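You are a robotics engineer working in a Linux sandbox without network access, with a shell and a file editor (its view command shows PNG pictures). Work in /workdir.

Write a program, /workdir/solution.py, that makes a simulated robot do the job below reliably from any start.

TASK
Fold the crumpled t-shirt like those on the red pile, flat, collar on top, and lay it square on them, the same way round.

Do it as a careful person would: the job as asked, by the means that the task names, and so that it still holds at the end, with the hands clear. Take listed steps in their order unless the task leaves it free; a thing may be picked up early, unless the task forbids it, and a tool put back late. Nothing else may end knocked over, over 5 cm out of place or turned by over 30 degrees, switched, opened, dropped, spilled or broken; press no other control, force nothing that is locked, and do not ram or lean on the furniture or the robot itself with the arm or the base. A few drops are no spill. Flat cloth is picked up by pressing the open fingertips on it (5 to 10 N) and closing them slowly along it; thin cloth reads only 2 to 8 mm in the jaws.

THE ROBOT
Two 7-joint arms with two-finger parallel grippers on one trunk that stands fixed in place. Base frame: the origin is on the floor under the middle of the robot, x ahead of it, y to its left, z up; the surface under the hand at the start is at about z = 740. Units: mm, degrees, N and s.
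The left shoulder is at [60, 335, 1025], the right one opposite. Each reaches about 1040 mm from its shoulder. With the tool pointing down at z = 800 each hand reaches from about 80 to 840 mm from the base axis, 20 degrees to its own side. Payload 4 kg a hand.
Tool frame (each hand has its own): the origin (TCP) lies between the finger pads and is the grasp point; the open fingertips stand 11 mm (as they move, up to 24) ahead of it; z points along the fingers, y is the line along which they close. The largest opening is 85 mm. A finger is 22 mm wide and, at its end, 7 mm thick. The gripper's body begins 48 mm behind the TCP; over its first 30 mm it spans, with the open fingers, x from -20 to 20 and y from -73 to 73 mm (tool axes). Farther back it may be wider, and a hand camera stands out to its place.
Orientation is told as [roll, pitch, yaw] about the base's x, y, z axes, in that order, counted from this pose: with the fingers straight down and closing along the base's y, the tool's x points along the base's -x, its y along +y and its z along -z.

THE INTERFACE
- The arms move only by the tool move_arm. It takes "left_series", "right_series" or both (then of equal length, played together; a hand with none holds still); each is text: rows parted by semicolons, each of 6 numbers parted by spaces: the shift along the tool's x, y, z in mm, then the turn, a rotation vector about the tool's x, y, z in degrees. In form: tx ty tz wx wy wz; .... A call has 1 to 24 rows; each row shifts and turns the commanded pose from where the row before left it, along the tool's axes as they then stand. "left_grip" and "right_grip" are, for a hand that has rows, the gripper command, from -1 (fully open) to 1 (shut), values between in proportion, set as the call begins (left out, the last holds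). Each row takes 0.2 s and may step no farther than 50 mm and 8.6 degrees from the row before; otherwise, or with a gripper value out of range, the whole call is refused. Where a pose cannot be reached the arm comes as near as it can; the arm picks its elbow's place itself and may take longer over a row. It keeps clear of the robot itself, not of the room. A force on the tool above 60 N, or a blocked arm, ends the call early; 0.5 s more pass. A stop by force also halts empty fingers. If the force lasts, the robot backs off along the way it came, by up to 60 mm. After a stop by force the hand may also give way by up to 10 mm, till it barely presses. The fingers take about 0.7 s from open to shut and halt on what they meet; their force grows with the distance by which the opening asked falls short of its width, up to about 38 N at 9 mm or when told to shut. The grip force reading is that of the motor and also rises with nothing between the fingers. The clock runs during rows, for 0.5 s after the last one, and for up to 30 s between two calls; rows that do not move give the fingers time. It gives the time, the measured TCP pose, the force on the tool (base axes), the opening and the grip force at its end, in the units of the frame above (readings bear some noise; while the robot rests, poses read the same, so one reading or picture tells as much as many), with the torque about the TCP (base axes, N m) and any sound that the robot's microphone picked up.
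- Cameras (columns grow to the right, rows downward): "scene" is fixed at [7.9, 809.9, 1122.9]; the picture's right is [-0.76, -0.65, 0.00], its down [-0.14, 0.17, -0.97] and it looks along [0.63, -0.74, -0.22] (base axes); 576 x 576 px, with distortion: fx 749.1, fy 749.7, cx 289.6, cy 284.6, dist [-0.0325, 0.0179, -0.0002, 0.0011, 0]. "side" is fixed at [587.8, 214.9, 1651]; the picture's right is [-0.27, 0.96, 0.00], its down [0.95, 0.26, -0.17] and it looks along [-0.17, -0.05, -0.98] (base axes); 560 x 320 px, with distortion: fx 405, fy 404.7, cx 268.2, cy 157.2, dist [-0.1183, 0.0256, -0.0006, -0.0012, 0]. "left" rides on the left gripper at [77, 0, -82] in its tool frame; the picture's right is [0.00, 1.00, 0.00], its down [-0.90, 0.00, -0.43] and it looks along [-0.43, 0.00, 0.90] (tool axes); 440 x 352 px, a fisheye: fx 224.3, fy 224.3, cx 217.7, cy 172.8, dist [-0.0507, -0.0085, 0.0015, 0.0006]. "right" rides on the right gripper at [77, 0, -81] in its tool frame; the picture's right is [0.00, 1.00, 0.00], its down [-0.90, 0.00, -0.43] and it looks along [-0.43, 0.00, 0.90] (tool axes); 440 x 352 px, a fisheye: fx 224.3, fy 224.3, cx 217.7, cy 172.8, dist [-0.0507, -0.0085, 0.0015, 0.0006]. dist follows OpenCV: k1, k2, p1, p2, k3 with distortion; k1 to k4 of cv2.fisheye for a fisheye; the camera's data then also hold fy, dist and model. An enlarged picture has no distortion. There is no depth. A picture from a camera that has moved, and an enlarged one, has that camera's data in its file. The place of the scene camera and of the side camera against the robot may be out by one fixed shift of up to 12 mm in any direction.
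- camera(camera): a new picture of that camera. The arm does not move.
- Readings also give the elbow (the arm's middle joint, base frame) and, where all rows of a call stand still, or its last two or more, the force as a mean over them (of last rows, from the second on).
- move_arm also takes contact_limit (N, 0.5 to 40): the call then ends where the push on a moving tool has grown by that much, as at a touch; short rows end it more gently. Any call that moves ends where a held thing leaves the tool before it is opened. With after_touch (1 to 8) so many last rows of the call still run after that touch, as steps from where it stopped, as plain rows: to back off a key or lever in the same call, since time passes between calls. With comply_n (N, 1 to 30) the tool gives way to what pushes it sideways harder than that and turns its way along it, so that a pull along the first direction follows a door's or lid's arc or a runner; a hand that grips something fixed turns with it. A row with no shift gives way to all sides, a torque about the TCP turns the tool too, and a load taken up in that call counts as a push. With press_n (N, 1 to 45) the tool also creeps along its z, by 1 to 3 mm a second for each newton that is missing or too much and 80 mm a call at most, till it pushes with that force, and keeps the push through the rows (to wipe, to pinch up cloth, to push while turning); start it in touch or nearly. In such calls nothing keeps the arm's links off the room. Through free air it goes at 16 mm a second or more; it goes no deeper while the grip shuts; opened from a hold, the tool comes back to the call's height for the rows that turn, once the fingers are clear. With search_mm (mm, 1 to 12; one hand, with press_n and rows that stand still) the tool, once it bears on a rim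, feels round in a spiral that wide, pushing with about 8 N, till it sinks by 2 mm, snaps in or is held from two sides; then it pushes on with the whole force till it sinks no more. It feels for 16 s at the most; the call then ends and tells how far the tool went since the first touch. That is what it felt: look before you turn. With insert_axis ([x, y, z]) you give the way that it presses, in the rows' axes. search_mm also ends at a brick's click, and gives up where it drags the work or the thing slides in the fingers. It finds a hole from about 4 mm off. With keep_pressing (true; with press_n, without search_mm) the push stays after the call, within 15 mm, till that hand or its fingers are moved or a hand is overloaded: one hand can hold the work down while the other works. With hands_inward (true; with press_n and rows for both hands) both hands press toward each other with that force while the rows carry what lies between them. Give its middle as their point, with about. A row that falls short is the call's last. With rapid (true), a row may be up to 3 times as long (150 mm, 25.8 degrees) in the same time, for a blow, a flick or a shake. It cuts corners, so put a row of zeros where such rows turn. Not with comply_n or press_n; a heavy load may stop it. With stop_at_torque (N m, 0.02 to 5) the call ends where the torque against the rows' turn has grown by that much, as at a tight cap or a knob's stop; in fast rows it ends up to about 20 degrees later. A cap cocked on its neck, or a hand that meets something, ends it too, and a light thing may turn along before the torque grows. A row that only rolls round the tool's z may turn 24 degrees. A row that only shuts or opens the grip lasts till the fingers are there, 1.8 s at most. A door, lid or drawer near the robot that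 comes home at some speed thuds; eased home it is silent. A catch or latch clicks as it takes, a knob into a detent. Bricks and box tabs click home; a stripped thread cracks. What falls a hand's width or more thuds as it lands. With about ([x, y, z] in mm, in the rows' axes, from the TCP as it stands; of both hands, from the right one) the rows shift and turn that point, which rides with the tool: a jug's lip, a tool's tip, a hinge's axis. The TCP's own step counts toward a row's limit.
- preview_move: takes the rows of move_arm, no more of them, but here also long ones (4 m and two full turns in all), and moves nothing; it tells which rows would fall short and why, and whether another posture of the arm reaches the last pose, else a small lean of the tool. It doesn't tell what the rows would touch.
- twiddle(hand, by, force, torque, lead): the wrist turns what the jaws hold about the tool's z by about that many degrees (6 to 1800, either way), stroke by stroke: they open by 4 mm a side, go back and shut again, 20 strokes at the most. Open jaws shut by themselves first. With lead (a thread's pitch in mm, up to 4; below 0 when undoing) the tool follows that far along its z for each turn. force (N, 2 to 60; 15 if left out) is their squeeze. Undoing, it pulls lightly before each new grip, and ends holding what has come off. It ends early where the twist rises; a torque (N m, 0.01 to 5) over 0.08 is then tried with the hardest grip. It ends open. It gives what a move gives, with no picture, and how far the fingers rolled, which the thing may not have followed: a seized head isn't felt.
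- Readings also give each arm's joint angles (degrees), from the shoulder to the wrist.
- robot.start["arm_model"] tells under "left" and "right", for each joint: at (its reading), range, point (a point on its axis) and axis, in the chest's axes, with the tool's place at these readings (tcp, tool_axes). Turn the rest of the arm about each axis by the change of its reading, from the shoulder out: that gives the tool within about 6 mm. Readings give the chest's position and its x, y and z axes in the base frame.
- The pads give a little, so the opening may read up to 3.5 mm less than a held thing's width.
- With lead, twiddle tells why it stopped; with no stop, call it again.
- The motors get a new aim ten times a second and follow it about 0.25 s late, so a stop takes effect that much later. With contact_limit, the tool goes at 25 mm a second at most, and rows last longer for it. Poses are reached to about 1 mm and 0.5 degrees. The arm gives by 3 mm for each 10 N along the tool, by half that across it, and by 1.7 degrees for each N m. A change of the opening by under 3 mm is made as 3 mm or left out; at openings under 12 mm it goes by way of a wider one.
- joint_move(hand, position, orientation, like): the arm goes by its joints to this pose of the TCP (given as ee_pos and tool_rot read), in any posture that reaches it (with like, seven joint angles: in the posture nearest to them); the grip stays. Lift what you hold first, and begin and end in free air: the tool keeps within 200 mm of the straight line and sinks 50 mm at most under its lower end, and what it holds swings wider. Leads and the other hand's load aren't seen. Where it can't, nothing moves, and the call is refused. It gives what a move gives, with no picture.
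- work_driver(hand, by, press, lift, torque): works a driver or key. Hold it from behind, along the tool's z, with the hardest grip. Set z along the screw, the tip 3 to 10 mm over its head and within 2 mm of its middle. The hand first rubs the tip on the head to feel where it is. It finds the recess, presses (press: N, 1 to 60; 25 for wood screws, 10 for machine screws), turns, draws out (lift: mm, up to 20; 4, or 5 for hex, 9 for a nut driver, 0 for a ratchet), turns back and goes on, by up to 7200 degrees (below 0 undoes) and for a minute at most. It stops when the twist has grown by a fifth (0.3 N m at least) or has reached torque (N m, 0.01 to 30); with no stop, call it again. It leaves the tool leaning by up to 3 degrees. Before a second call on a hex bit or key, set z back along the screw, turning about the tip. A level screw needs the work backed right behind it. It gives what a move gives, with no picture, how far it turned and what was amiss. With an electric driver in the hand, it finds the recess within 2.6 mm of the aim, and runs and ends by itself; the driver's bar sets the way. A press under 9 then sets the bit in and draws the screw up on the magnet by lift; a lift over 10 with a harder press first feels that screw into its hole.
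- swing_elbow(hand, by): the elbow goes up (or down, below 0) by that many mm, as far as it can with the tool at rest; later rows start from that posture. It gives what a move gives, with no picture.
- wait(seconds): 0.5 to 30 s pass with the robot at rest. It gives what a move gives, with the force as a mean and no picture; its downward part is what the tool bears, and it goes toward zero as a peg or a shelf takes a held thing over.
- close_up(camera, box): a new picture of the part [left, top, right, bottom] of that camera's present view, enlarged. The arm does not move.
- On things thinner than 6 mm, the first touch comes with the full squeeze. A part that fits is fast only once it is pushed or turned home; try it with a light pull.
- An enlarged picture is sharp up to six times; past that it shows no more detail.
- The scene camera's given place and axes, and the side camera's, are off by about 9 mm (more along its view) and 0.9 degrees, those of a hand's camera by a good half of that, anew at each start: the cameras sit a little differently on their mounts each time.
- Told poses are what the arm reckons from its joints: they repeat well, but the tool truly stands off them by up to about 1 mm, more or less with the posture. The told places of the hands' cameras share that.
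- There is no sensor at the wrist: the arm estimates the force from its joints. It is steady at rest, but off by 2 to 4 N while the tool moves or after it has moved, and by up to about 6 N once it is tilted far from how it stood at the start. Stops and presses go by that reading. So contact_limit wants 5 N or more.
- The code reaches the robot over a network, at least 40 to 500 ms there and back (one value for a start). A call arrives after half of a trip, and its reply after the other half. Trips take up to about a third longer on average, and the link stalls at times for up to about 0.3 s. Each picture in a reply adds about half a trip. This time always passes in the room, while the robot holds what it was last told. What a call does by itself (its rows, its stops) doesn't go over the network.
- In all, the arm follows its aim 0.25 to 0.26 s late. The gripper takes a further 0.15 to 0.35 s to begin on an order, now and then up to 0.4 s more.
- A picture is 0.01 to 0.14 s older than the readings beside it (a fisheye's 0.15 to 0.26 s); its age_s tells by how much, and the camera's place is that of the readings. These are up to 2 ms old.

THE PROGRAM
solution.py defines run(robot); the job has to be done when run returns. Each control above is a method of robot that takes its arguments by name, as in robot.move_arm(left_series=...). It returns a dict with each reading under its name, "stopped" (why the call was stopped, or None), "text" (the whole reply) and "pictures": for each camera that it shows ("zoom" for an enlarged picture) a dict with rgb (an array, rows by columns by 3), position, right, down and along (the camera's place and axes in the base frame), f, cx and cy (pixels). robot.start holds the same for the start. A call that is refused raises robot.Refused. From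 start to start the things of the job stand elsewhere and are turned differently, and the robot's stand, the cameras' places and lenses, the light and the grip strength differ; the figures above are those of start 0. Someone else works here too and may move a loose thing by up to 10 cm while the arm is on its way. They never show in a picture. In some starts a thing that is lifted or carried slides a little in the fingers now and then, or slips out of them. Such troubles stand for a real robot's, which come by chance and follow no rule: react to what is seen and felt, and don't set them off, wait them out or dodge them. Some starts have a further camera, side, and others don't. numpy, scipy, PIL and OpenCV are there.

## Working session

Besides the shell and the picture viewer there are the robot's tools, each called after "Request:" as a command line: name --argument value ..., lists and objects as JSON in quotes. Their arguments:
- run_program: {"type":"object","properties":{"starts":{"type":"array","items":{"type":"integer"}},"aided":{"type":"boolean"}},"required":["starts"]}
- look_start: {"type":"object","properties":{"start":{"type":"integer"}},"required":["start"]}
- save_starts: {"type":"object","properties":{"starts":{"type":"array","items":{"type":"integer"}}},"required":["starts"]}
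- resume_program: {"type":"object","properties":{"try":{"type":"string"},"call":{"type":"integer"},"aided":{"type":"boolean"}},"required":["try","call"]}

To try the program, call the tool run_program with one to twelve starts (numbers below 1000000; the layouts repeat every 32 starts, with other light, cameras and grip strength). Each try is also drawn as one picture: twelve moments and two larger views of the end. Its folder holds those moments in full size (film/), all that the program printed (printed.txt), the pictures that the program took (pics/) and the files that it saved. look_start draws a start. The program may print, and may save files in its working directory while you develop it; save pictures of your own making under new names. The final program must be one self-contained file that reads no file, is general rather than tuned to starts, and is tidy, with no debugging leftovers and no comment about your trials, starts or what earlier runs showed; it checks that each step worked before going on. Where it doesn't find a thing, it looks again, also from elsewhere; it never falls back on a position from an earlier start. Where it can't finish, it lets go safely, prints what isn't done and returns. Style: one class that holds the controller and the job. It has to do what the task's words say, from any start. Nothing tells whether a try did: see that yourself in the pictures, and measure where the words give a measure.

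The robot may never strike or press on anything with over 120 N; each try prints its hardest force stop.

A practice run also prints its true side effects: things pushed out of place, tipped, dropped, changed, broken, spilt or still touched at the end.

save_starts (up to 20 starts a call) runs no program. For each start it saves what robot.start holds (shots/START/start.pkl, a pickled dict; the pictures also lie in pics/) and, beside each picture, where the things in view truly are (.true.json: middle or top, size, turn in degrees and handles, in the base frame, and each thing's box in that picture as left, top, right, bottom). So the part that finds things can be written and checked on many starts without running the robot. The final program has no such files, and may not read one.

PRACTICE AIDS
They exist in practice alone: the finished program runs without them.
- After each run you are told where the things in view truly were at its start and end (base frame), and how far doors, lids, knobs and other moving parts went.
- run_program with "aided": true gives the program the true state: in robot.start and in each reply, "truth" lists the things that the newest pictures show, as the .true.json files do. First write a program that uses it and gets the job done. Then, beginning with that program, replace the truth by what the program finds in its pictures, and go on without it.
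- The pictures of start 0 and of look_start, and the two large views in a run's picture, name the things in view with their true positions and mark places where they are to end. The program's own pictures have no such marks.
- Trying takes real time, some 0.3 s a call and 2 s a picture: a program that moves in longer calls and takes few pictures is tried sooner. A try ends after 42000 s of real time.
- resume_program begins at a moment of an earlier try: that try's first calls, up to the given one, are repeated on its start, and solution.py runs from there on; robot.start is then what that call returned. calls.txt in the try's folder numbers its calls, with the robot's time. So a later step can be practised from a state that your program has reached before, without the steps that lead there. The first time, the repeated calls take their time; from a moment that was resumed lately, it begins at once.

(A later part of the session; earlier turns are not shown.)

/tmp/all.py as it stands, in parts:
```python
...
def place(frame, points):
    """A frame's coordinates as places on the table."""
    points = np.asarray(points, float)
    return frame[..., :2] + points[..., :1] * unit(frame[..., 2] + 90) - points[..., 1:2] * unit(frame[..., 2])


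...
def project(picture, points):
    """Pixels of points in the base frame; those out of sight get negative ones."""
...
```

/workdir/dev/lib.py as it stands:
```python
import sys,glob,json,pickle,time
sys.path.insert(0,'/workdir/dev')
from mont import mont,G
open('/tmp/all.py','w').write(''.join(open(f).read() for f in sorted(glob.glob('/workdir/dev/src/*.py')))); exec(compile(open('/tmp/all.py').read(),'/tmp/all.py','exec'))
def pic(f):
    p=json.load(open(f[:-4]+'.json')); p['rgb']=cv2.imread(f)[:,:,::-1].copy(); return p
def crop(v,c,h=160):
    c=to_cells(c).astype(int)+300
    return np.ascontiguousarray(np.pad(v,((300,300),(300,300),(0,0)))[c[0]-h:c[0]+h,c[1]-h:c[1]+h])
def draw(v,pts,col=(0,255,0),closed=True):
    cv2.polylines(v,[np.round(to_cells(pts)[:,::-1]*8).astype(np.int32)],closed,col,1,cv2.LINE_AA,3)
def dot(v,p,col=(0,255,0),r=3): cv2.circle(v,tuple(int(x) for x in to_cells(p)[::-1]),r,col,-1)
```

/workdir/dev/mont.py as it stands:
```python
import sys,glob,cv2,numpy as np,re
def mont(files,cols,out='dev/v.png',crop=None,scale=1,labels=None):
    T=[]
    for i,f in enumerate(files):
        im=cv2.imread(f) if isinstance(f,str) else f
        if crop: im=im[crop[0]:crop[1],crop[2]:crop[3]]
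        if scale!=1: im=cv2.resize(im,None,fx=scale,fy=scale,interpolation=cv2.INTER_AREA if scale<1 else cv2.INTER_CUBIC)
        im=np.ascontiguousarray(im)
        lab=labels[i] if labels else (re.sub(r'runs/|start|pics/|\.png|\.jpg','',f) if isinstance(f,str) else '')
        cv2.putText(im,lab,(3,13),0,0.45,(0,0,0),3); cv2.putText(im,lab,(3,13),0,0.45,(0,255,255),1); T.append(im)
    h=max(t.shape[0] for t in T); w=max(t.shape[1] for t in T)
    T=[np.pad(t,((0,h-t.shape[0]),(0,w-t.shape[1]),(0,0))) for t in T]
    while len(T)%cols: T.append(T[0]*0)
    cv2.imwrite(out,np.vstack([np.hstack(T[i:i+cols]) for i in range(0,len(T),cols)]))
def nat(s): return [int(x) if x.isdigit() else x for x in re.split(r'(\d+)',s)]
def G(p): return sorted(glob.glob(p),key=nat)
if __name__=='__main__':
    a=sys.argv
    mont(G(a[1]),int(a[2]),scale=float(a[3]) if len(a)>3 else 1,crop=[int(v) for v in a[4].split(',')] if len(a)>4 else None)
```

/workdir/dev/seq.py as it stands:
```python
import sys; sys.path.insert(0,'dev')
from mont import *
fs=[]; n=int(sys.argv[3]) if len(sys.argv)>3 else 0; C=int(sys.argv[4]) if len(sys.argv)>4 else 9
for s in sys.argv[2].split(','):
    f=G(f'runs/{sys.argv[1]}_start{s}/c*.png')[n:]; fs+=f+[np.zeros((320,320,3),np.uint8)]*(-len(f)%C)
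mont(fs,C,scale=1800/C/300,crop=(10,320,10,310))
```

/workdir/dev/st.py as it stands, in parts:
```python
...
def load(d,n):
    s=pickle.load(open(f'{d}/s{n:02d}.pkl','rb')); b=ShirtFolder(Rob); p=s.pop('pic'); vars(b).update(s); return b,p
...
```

View /workdir/dev/v.png

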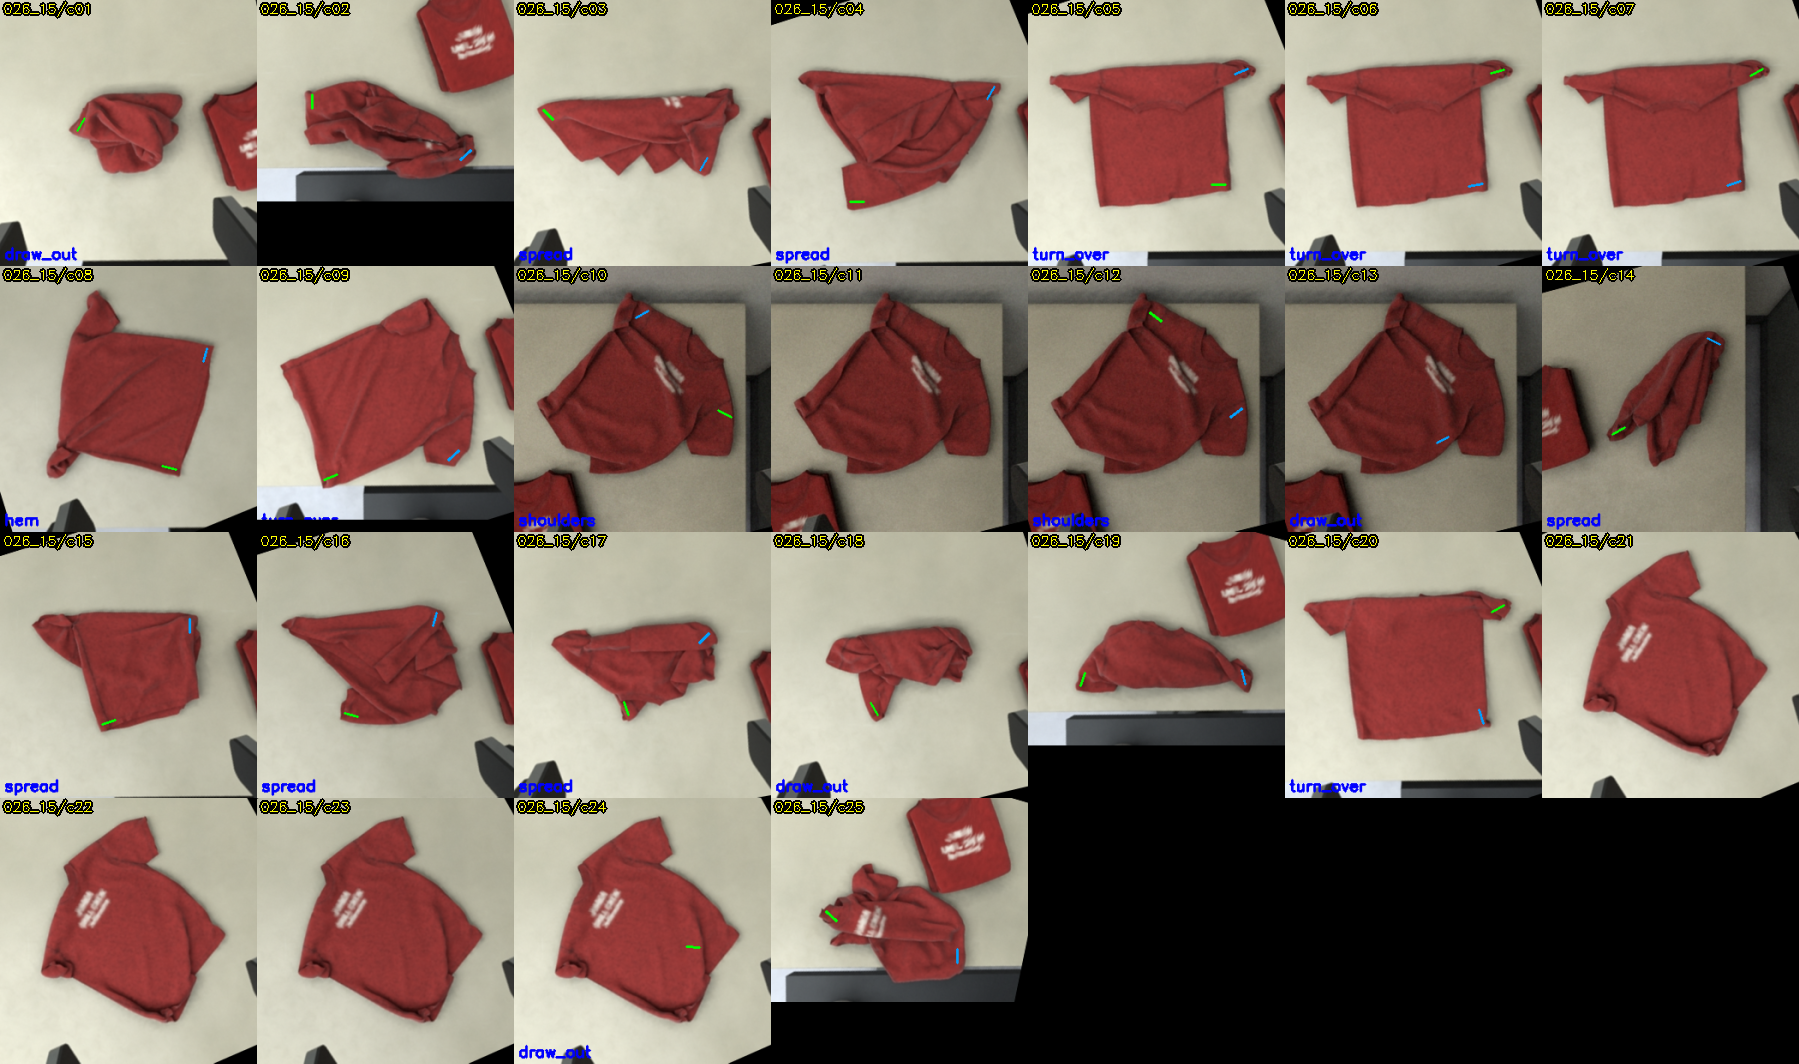

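```bash
cd /workdir; grep -E "\* (OP|trouble|SEE|fit)|preview|plan \[" runs/026_start15/log.txt | cut -c1-260 | awk '/plan \[/{printf "%s/%s ", $(NF-1), $NF; next}{print}' | cut -c1-420
```

```text
  * SEE 1 at call 32 area 34016 print 0
0.8/0.0   * OP draw_out [ 238.   45. -100.] iron1 t4 h70 o42 s1
  * SEE 2 at call 47 area 53252 print 244
1.0/0.2   * OP spread [598. 450.   0.] iron1 t4 h70 o42 s1
  * SEE 3 at call 67 area 60416 print 0
3.8/0.4   * OP spread [598. 450.   0.] iron1 t4 h70 o42 s1
  * SEE 4 at call 84 area 92412 print 0
8.5/1.2   * OP spread [598. 450.   0.] iron1 t4 h70 o42 s1
  * SEE 5 at call 101 area 103880 print 0
  * fit [679.2 463.9   7.4] {} len 380 body [ 5.  10.1 56.5 70.6] print 0 
42.5/2.8 1277.0/9.7 30.7/1.4   * OP turn_over [898. -90.  40.] iron1 t4 h70 o42 s1
      preview left hand would fall short: row 10 (row 10: the arm would meet the other arm; short by 14.0 mm and 1.0 degrees; no clear posture reaches the last pose from here; it does with the tool turned by [13.0, -27.0, 5.0] degrees about the base axes)
  * trouble the arms would fall short
  * SEE 6 at call 113 area 103736 print 0
  * fit [679.  464.7   7.5] {} len 380 body [ 4.5 10.1 56.2 71.3] print 0 
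30.6/1.7 2555.1/19.6 26.9/1.9 79.5/4.0 24.1/0.6   * OP turn_over [258. 540. 170.] iron1 t4 h70 o42 s1
      preview right hand would fall short: row 11, 12 (row 11: the arm would meet the other arm; short by 34.0 mm and 2.0 degrees; no clear posture reaches the last pose from here; it does with the tool turned by [3.0, 13.0, 6.0] degrees about the base axes)
  * trouble the arms would fall short
  * SEE 7 at call 125 area 103864 print 0
  * fit [679.  464.    7.4] {} len 380 body [ 4.3 10.1 56.3 70.9] print 0 
7125.8/22.2 458.9/5.5 41.1/1.4   * OP turn_over [358. 585. 160.] iron1 t4 h70 o42 s1
  * SEE 8 at call 142 area 103856 print 0
  * fit [547.6 764.9  75.2] {} len 380 body [ 6.1 19.1 46.3 62. ] print 0 
  * fit [549.1 765.8  74.9] {} len 380 body [ 5.5 20.  47.4 63.1] print 0 
497.4/7.7 21.7/0.7 625.7/12.1 46.8/0.4 3.3/0.4 38.6/1.0 12.5/0.6 24.9/0.5 64.7/2.8 5.1/0.2 3.9/0.1 38.8/0.6 5.6/0.1 6.4/0.4 22.7/0.5 1191.3/15.4 17.7/0.3 64.9/1.1 12.9/0.5 19.4/1.0 8.8/0.4 15.8/0.4 292.1/1.8 20.6/0.9 34.3/1.0 823.5/13.9 55.5/3.2 50.1/1.6 12.7/0.6 69.5/0.7 inf/inf 977.7/9.7   * OP hem [338. 600. 110.] iron1 t4 h70 o42 s1
  * SEE 9 at call 161 area 127852 print 0
  * fit [474.8 213.2 291.9] {} len 411 body [ 3.7  5.1  9.6 16.5] print 0 
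  * fit [478.7 217.  -67. ] {} len 407 body [ 3.4  4.4 11.7 18.5] print 0 
35.8/1.4   * OP turn_over [858. -30.  50.] iron1 t4 h70 o42 s1
  * SEE 10 at call 183 area 119820 print 2728
  * fit [ 888.8 -310.7  -48.5] {} len 399 body [ 5.7 14.7 55.2 77.9] print 2728 [  4.6 117.8]
414.1/6.6 209.9/5.0 104.5/1.8 26.9/1.3 599.4/5.3 37.9/1.1 20.4/0.1 1659.9/20.1 31.1/1.1 970.6/13.2 inf/inf 215.2/4.6 406.2/11.2 164.4/4.9   * OP shoulders [ 498. -225. -180.] iron1 t4 h70 o42 s1
      preview left hand would fall short: row 11 (row 11: the arm would meet the other arm; short by 8.0 mm and 3.0 degrees; another posture of the arm reaches the last pose)
  * trouble the arms would fall short
  * SEE 11 at call 195 area 119816 print 2756
  * fit [ 889.2 -310.5  -48.3] {} len 400 body [ 5.4 14.9 56.1 78.8] print 2756 [  4.2 118.1]
380.6/6.1 1208.4/11.1 937.3/12.9 inf/inf 400.3/7.5 199.7/6.5 1109.5/15.9 140.7/4.7   * trouble the arms can't lay the shirt out
  * SEE 12 at call 200 area 119776 print 2768
  * fit [ 887.3 -312.1  -48.8] {} len 401 body [ 5.9 14.7 56.8 79.3] print 2768 [  5.8 118.1]
323.0/5.6 528.0/9.1 1436.1/13.8 inf/inf 922.0/11.0 1981.2/17.5 356.5/7.1 108.7/1.4 79.0/5.4 45.8/0.5 1.7/0.0 39.5/0.9 16.5/0.6 26.0/0.3   * OP shoulders [598. 420.  20.] iron1 t4 h70 o42 s1
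  * trouble the left hand fell short
  * SEE 13 at call 211 area 119936 print 2748
  * fit [ 889.7 -309.9  -48.2] {} len 400 body [ 5.3 14.9 55.9 78.2] print 2748 [  3.6 117.9]
8.6/0.4   * OP draw_out [ 658. -345.  -30.] iron1 t4 h70 o42 s1
  * SEE 14 at call 226 area 40888 print 0
2.3/0.3   * OP spread [598. 450.   0.] iron1 t4 h70 o42 s1
  * SEE 15 at call 244 area 73836 print 0
6.1/1.2   * OP spread [598. 450.   0.] iron1 t4 h70 o42 s1
  * SEE 16 at call 262 area 73816 print 0
3.9/0.6   * OP spread [598. 450.   0.] iron1 t4 h70 o42 s1
  * SEE 17 at call 282 area 51516 print 0
9.1/1.0   * OP spread [598. 450.   0.] iron1 t4 h70 o42 s1
  * SEE 18 at call 302 area 39172 print 0
0.6/0.0   * OP draw_out [ 238.   45. -100.] iron1 t4 h70 o42 s1
  * SEE 19 at call 317 area 44896 print 0
2.0/0.2   * OP spread [598. 450.   0.] iron1 t4 h70 o42 s1
  * SEE 20 at call 334 area 110216 print 0
  * fit [663.8 439.1   4.5] {} len 380 body [ 4.4 10.3 42.9 55.4] print 0 
187.3/4.7 97.6/3.8 16.3/1.5   * OP turn_over [358. 585. 160.] iron1 t4 h70 o42 s1
  * SEE 21 at call 351 area 119404 print 4340
  * fit [613.6 722.9  60.6] {} len 408 body [ 7.9 20.7 35.3 51.1] print 4340 [ -1.7 112.9]
6370.0/40.2 8721.6/42.5 7986.6/42.5 10525.5/53.4 7877.8/40.7 8132.6/40.3 6853.3/40.8 8447.8/42.4   * trouble the arms can't lay the shirt out
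  * SEE 22 at call 356 area 119312 print 4324
  * fit [615.5 723.4  60.2] {} len 410 body [ 7.8 21.3 36.3 50. ] print 4324 [ -0.9 114. ]
3779.7/32.1 5223.5/32.3 4376.8/32.0 7052.9/43.1 4910.0/32.1 4259.7/31.9 4603.1/32.4 4749.0/32.2   * trouble the arms can't lay the shirt out
  * SEE 23 at call 361 area 119360 print 4336
  * fit [613.5 722.6  60.6] {} len 408 body [ 7.8 20.6 35.  51.4] print 4336 [ -1.7 112.7]
5875.2/33.9 5692.3/33.4 6263.4/34.7 4044.1/32.9 5895.6/33.3 4312.3/32.9 4820.1/33.7 4806.1/33.2   * trouble the arms can't lay the shirt out
  * SEE 24 at call 366 area 119408 print 4332
  * fit [613.6 723.1  60.6] {} len 409 body [ 7.7 19.7 35.5 51.1] print 4332 [ -1.4 112.9]
0.5/0.0   * OP draw_out [ 238.   45. -100.] iron1 t4 h70 o42 s1
  * SEE 25 at call 381 area 55220 print 3512
2.6/0.1   * OP spread [758. 360. -10.] iron1 t4 h70 o42 s1
```

```bash
cd /workdir; python3 dev/seq.py 026 30,9 0 7
```

```text
(no output)
```

View /workdir/dev/v.png

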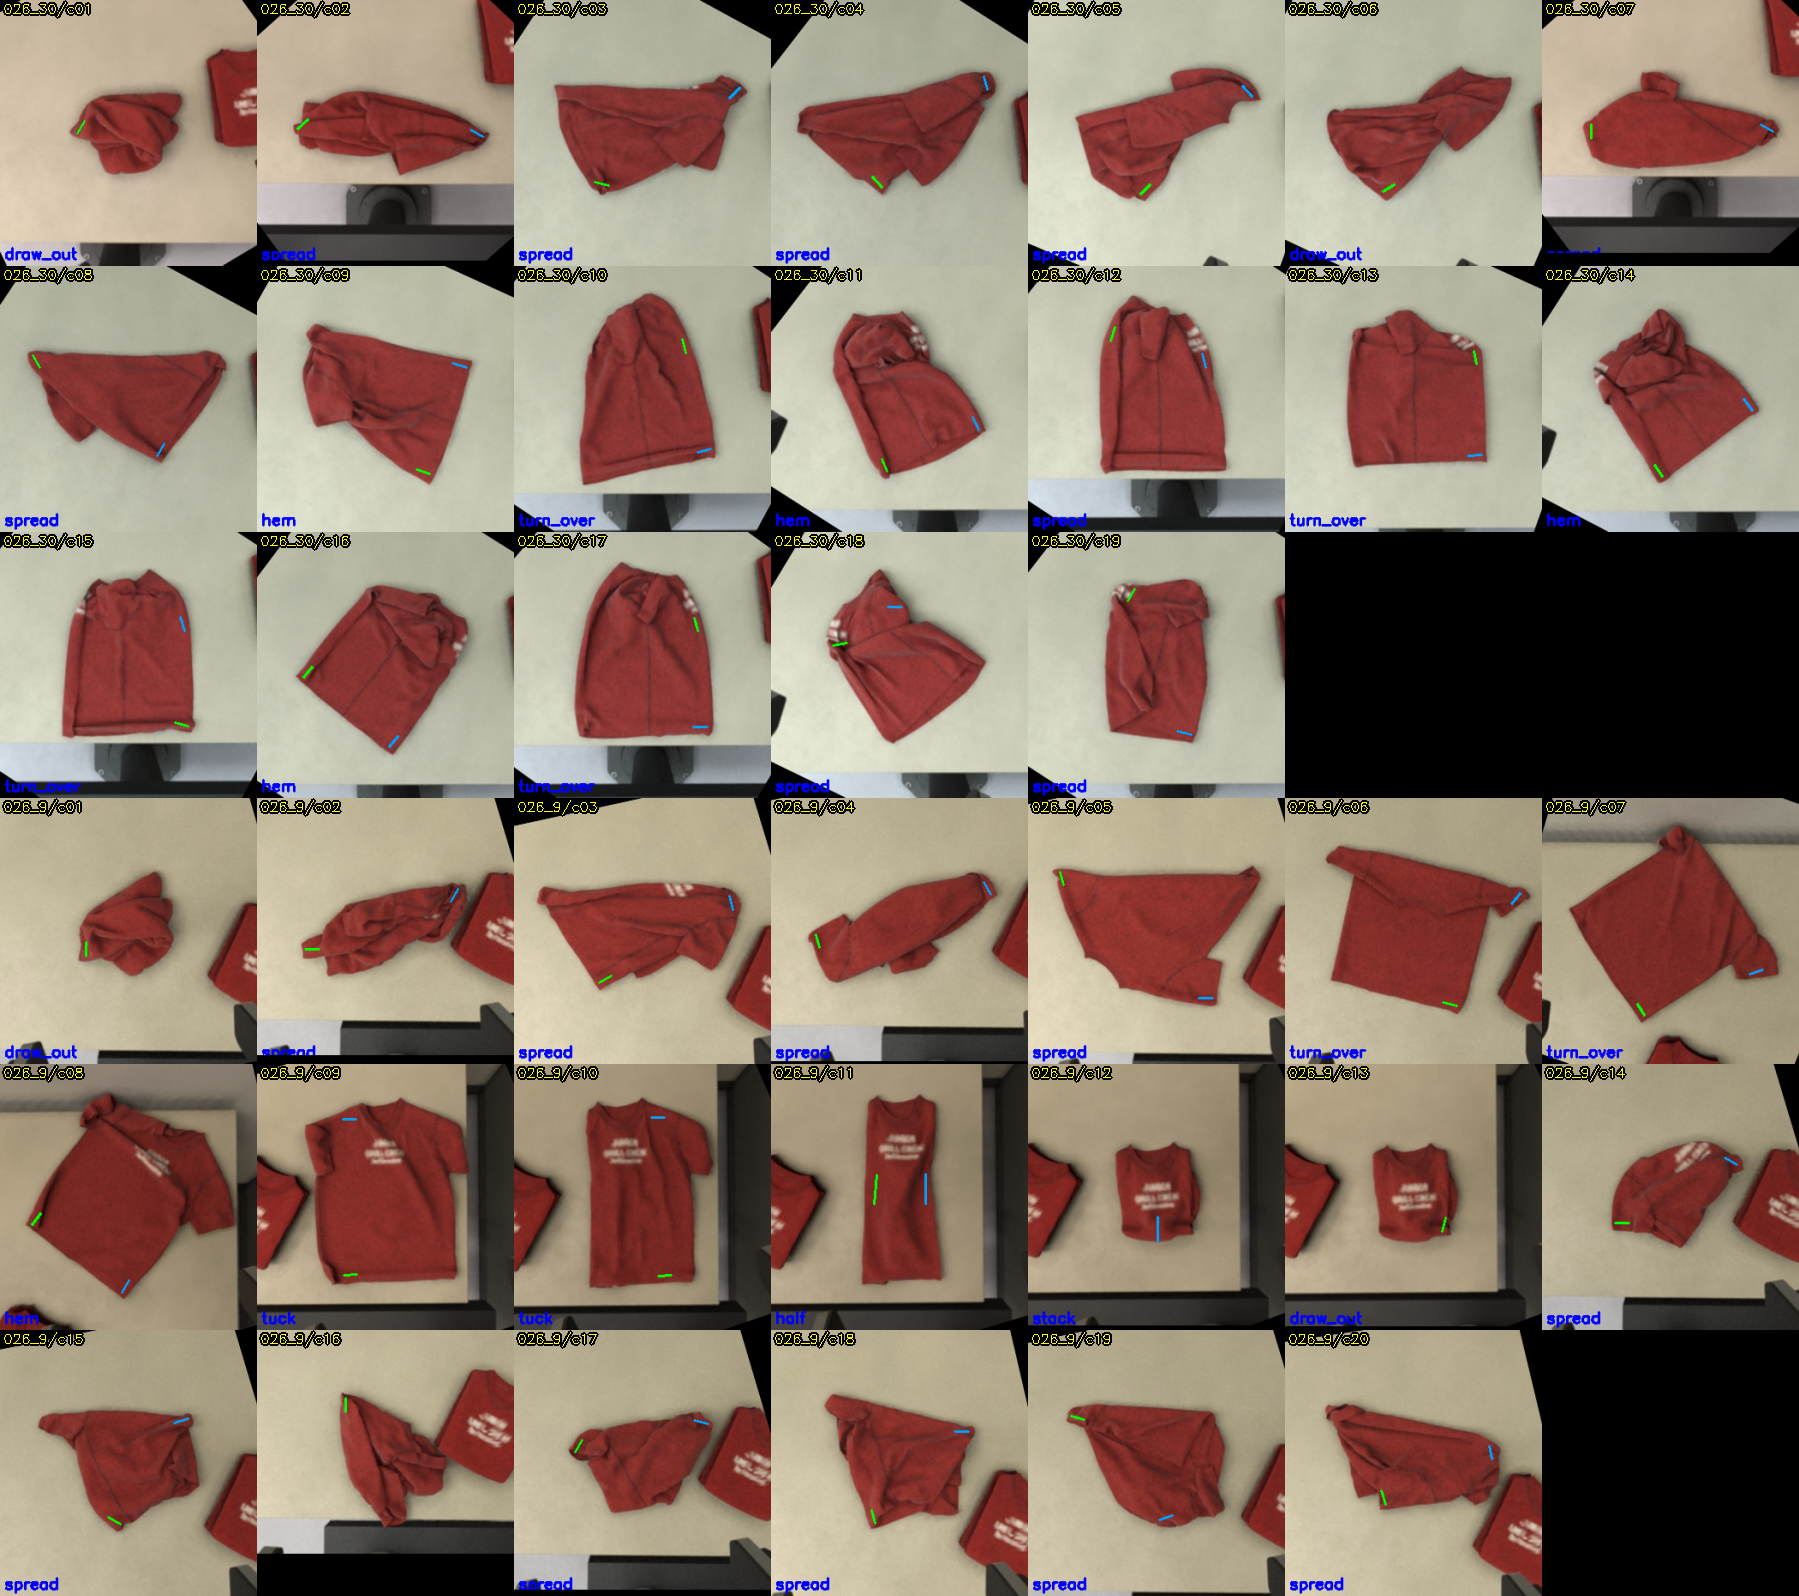

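```bash
cd /workdir; cat > dev/t.py <<'E'
from fin import *
T=[];L=[]
for f in G('runs/026_*/final*.pkl'):
    s=pickle.load(open(f,'rb')); p=s['shots'][0]; h=s['pile_top']+10; half=160; g=1.07
    k=int(2*half/g); I=np.indices((k,k)); P=place(s['pile'],np.dstack([half-g*I[1],s['pile_size'][1]/2-half+g*I[0]]))
    px=project(p,np.dstack([P,np.full((k,k),h)])).astype(np.float32); v=cv2.remap(np.ascontiguousarray(p['rgb']),px[...,0],px[...,1],cv2.INTER_LINEAR)
    b=cv2.GaussianBlur(v.astype(np.float32),(0,0),1.5); q=(b[...,1]+b[...,2])/2/(b[...,0]+1)
    T+=[cv2.convertScaleAbs(v[:,:,::-1],alpha=1.3),cv2.applyColorMap(np.clip((q-0.1)/0.4*255,0,255).astype(np.uint8),cv2.COLORMAP_JET)]; L+=[f[14:-4],'']
mont(T,6,labels=L)
E
python3 dev/t.py
```

```text
(no output)
```

View /workdir/dev/v.png

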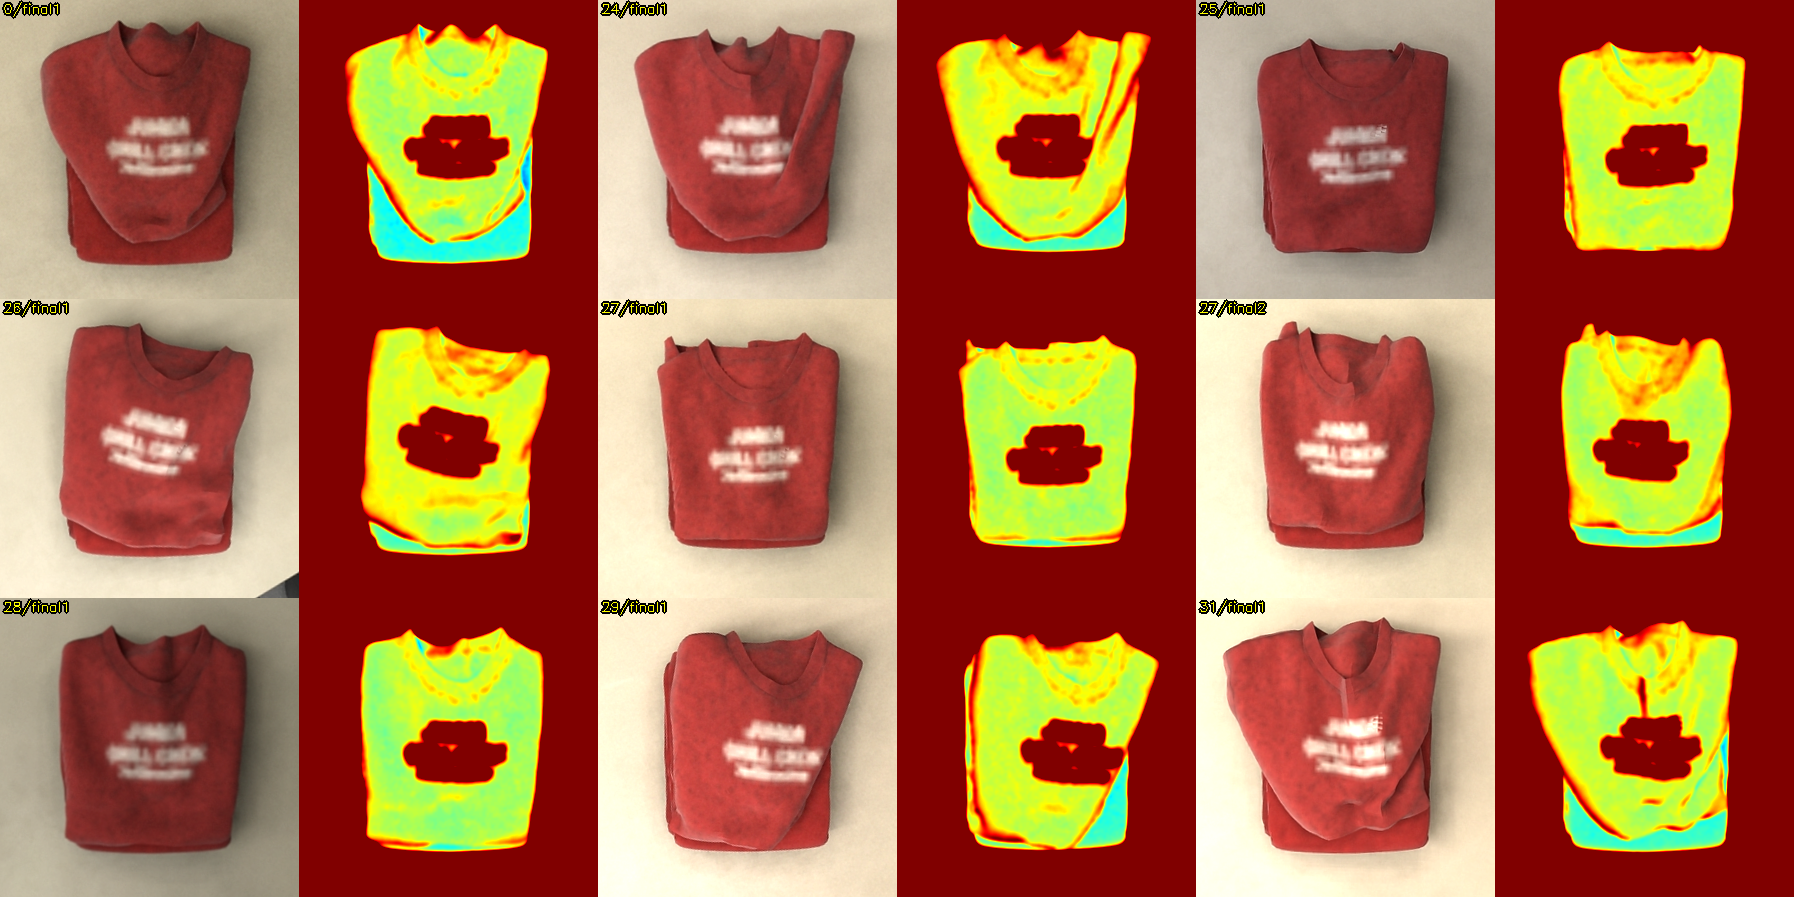

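```bash
cd /workdir; for d in runs/026_start*; do awk -v d=${d##*_} '/\* OP half/{p=1;print "== " d} /\* OP|\* SEE/&&!/OP half/{p=0} p&&/touch_down|pinch>grip/' $d/log.txt | sed -E 's/q\[[^]]*\]//g; s/^\[ *[0-9]+\] #[0-9]+ t=[0-9.]+ //' | cut -c1-220; done; grep -h preview runs/026_start{3,9}/log.txt | cut -c1-260
```

```text
== start0
pinch>pinch>touch_down 6r  L[504,345,739,114,8,0] F[0.6,2.0,2.2] w70.5  R[550,237,737,-67,-11,2] F[0.8,-1.5,1.5] w70.5 
pinch>pinch>grip 1r  L[506,345,744,115,8,0] F[1.8,3.0,11.1] w7.3  R[551,239,743,-67,-11,2] F[2.0,-2.1,8.9] w7.5 
== start0
pinch>pinch>touch_down 6r  L[500,345,739,108,5,0] F[1.4,0.5,3.1] w70.5  R[534,234,738,-73,-6,0] F[0.0,1.6,0.5] w69.9 
== start24
pinch>pinch>touch_down 6r  L[596,199,740,116,1,0] F[-1.3,0.0,-0.7] w70.3  R[649,96,740,-63,-2,1] F[-1.5,-1.3,2.2] w70.0 
pinch>pinch>grip 1r  L[597,198,745,116,1,0] F[-0.7,-0.1,7.1] w6.8  R[650,96,746,-63,-2,2] F[-0.7,0.4,6.7] w8.8 
== start25
pinch>pinch>touch_down 6r  L[409,331,740,121,19,0] F[-1.5,1.0,1.4] w70.4  R[466,231,739,-59,-20,0] F[-0.2,-2.0,1.7] w70.4 
pinch>pinch>grip 1r  L[410,330,744,121,18,0] F[-0.9,-0.1,8.5] w7.2  R[467,232,743,-59,-20,0] F[-0.6,-1.1,4.3] w6.4 
== start26
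pinch>pinch>touch_down 6r  L[706,-52,737,109,-6,-2] F[0.1,-0.2,3.7] w70.4  R[764,-153,736,-61,5,0] F[-1.3,0.0,-0.7] w70.0 
pinch>pinch>grip 1r  L[708,-54,743,109,-6,-2] F[-1.5,-1.0,9.2] w7.7  R[765,-152,742,-60,5,0] F[-0.2,0.8,5.8] w4.8 
pinch>pinch>grip 1r  R[765,-152,741,-60,5,0] F[-0.2,0.7,-0.3] w70.4 
pinch>pinch>touch_down 2r  R[765,-153,737,-61,6,1] F[-0.6,-0.1,-0.4] w70.8 
pinch>pinch>grip 1r  R[766,-152,742,-61,6,1] F[0.4,-0.1,3.1] w5.3 
== start27
pinch>pinch>touch_down 6r  L[535,319,738,111,8,0] F[-1.5,1.1,2.1] w70.4  R[576,210,737,-69,-9,2] F[0.6,0.2,3.3] w70.4 
pinch>pinch>grip 1r  L[536,319,744,112,8,0] F[-1.4,0.5,7.5] w6.8  R[577,212,744,-69,-10,2] F[-0.1,0.2,7.1] w6.8 
== start27
pinch>pinch>touch_down 6r  L[540,278,739,110,3,0] F[-0.3,2.1,-1.3] w70.0  R[580,169,738,-69,-5,-1] F[-1.2,-0.6,1.2] w70.4 
pinch>pinch>grip 1r  L[542,278,744,110,3,0] F[-1.0,1.7,10.2] w7.7  R[580,170,744,-69,-5,0] F[1.1,1.8,8.4] w6.8 
== start28
pinch>pinch>touch_down 6r  L[594,169,739,109,-1,0] F[-1.2,-1.5,-1.1] w70.3  R[631,61,739,-72,-1,0] F[0.5,0.3,1.6] w70.0 
pinch>pinch>grip 1r  L[596,168,746,109,-1,0] F[-0.2,-0.5,8.2] w7.9  R[632,61,745,-72,-1,1] F[-0.1,-0.2,7.4] w7.3 
== start28
pinch>pinch>touch_down 6r  L[575,183,738,112,-1,0] F[-1.0,-0.6,-0.1] w70.0  R[620,74,738,-67,-1,0] F[0.1,-0.5,3.6] w70.3 
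pinch>pinch>grip 1r  L[577,183,742,113,-1,0] F[0.1,-1.3,4.1] w5.0  R[622,76,746,-67,-1,0] F[0.7,0.6,10.5] w7.6 
pinch>pinch>grip 1r  L[576,183,742,113,-1,0] F[0.2,-0.7,-1.3] w70.0 
pinch>pinch>touch_down 3r  L[576,181,738,112,-1,0] F[-0.2,-1.3,-1.6] w70.0 
pinch>pinch>grip 1r  L[578,182,742,112,-1,0] F[-1.0,-1.5,6.4] w3.6 
== start29
pinch>pinch>touch_down 6r  L[645,72,739,15,-14,-1] F[0.7,-0.5,0.4] w70.4  R[531,49,739,11,7,0] F[0.0,1.3,-0.3] w70.0 
pinch>pinch>grip 1r  L[646,72,743,14,-14,-1] F[-0.2,0.3,5.4] w7.3  R[532,51,743,11,7,0] F[-2.0,1.5,4.8] w7.3 
== start3
pinch>pinch>touch_down 6r  L[509,351,739,21,-9,0] F[0.5,-1.0,2.9] w70.1  R[401,310,738,20,15,0] F[0.1,0.4,1.5] w70.1 
pinch>pinch>grip 1r  L[511,350,744,21,-9,0] F[2.3,-2.8,11.9] w8.0  R[403,313,744,20,16,0] F[1.9,0.2,5.4] w8.0 
== start3
pinch>pinch>touch_down 6r  L[504,357,740,23,-10,0] F[1.9,0.2,2.9] w70.4  R[397,310,737,21,14,0] F[0.8,-1.0,1.4] w70.1 
pinch>pinch>grip 1r  L[505,358,744,23,-10,0] F[2.3,1.2,9.6] w6.7  R[397,312,744,21,14,0] F[1.9,0.4,7.1] w7.7 
== start31
pinch>pinch>touch_down 6r  L[488,130,739,53,-20,0] F[-0.1,-0.4,1.6] w70.5  R[419,37,739,53,5,-1] F[1.2,-0.3,-1.7] w70.0 
pinch>pinch>grip 1r  L[489,130,742,53,-20,0] F[-0.5,1.6,5.1] w6.5  R[420,38,742,53,6,-1] F[4.0,1.5,4.1] w4.8 
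pinch>pinch>grip 1r  R[420,38,743,53,5,-1] F[3.0,0.8,-1.9] w70.5 
pinch>pinch>touch_down 3r  R[420,37,737,53,5,0] F[1.4,1.8,1.0] w70.5 
pinch>pinch>grip 1r  R[423,38,743,53,5,-1] F[2.2,0.4,9.7] w4.8 
== start9
pinch>pinch>touch_down 6r  L[443,-148,738,84,-14,0] F[-2.1,2.5,2.9] w70.3  R[445,-264,739,-90,12,0] F[-0.9,-1.8,0.3] w69.9 
pinch>pinch>grip 1r  L[444,-149,743,84,-14,0] F[-1.8,1.5,5.7] w7.8  R[447,-264,742,-90,12,0] F[0.7,1.5,4.5] w4.8 
pinch>pinch>grip 1r  R[447,-264,741,-90,12,1] F[-0.6,0.4,-0.6] w69.9 
pinch>pinch>touch_down 3r  R[445,-264,737,-90,12,0] F[0.4,-1.0,-0.3] w69.9 
pinch>pinch>grip 1r  R[447,-263,742,-90,12,0] F[1.2,0.3,8.9] w4.4 
      preview left hand would fall short: row 12, 13 (row 12: the arm would meet the robot's body; short by 53.0 mm and 14.0 degrees; another posture of the arm reaches the last pose)
      preview right hand would fall short: row 11, 12 (row 11: the arm would meet the other arm; short by 8.0 mm and 2.0 degrees; no clear posture reaches the last pose from here; it does with the tool turned by [9.0, 12.0, -2.0] degrees about the base axes)
```

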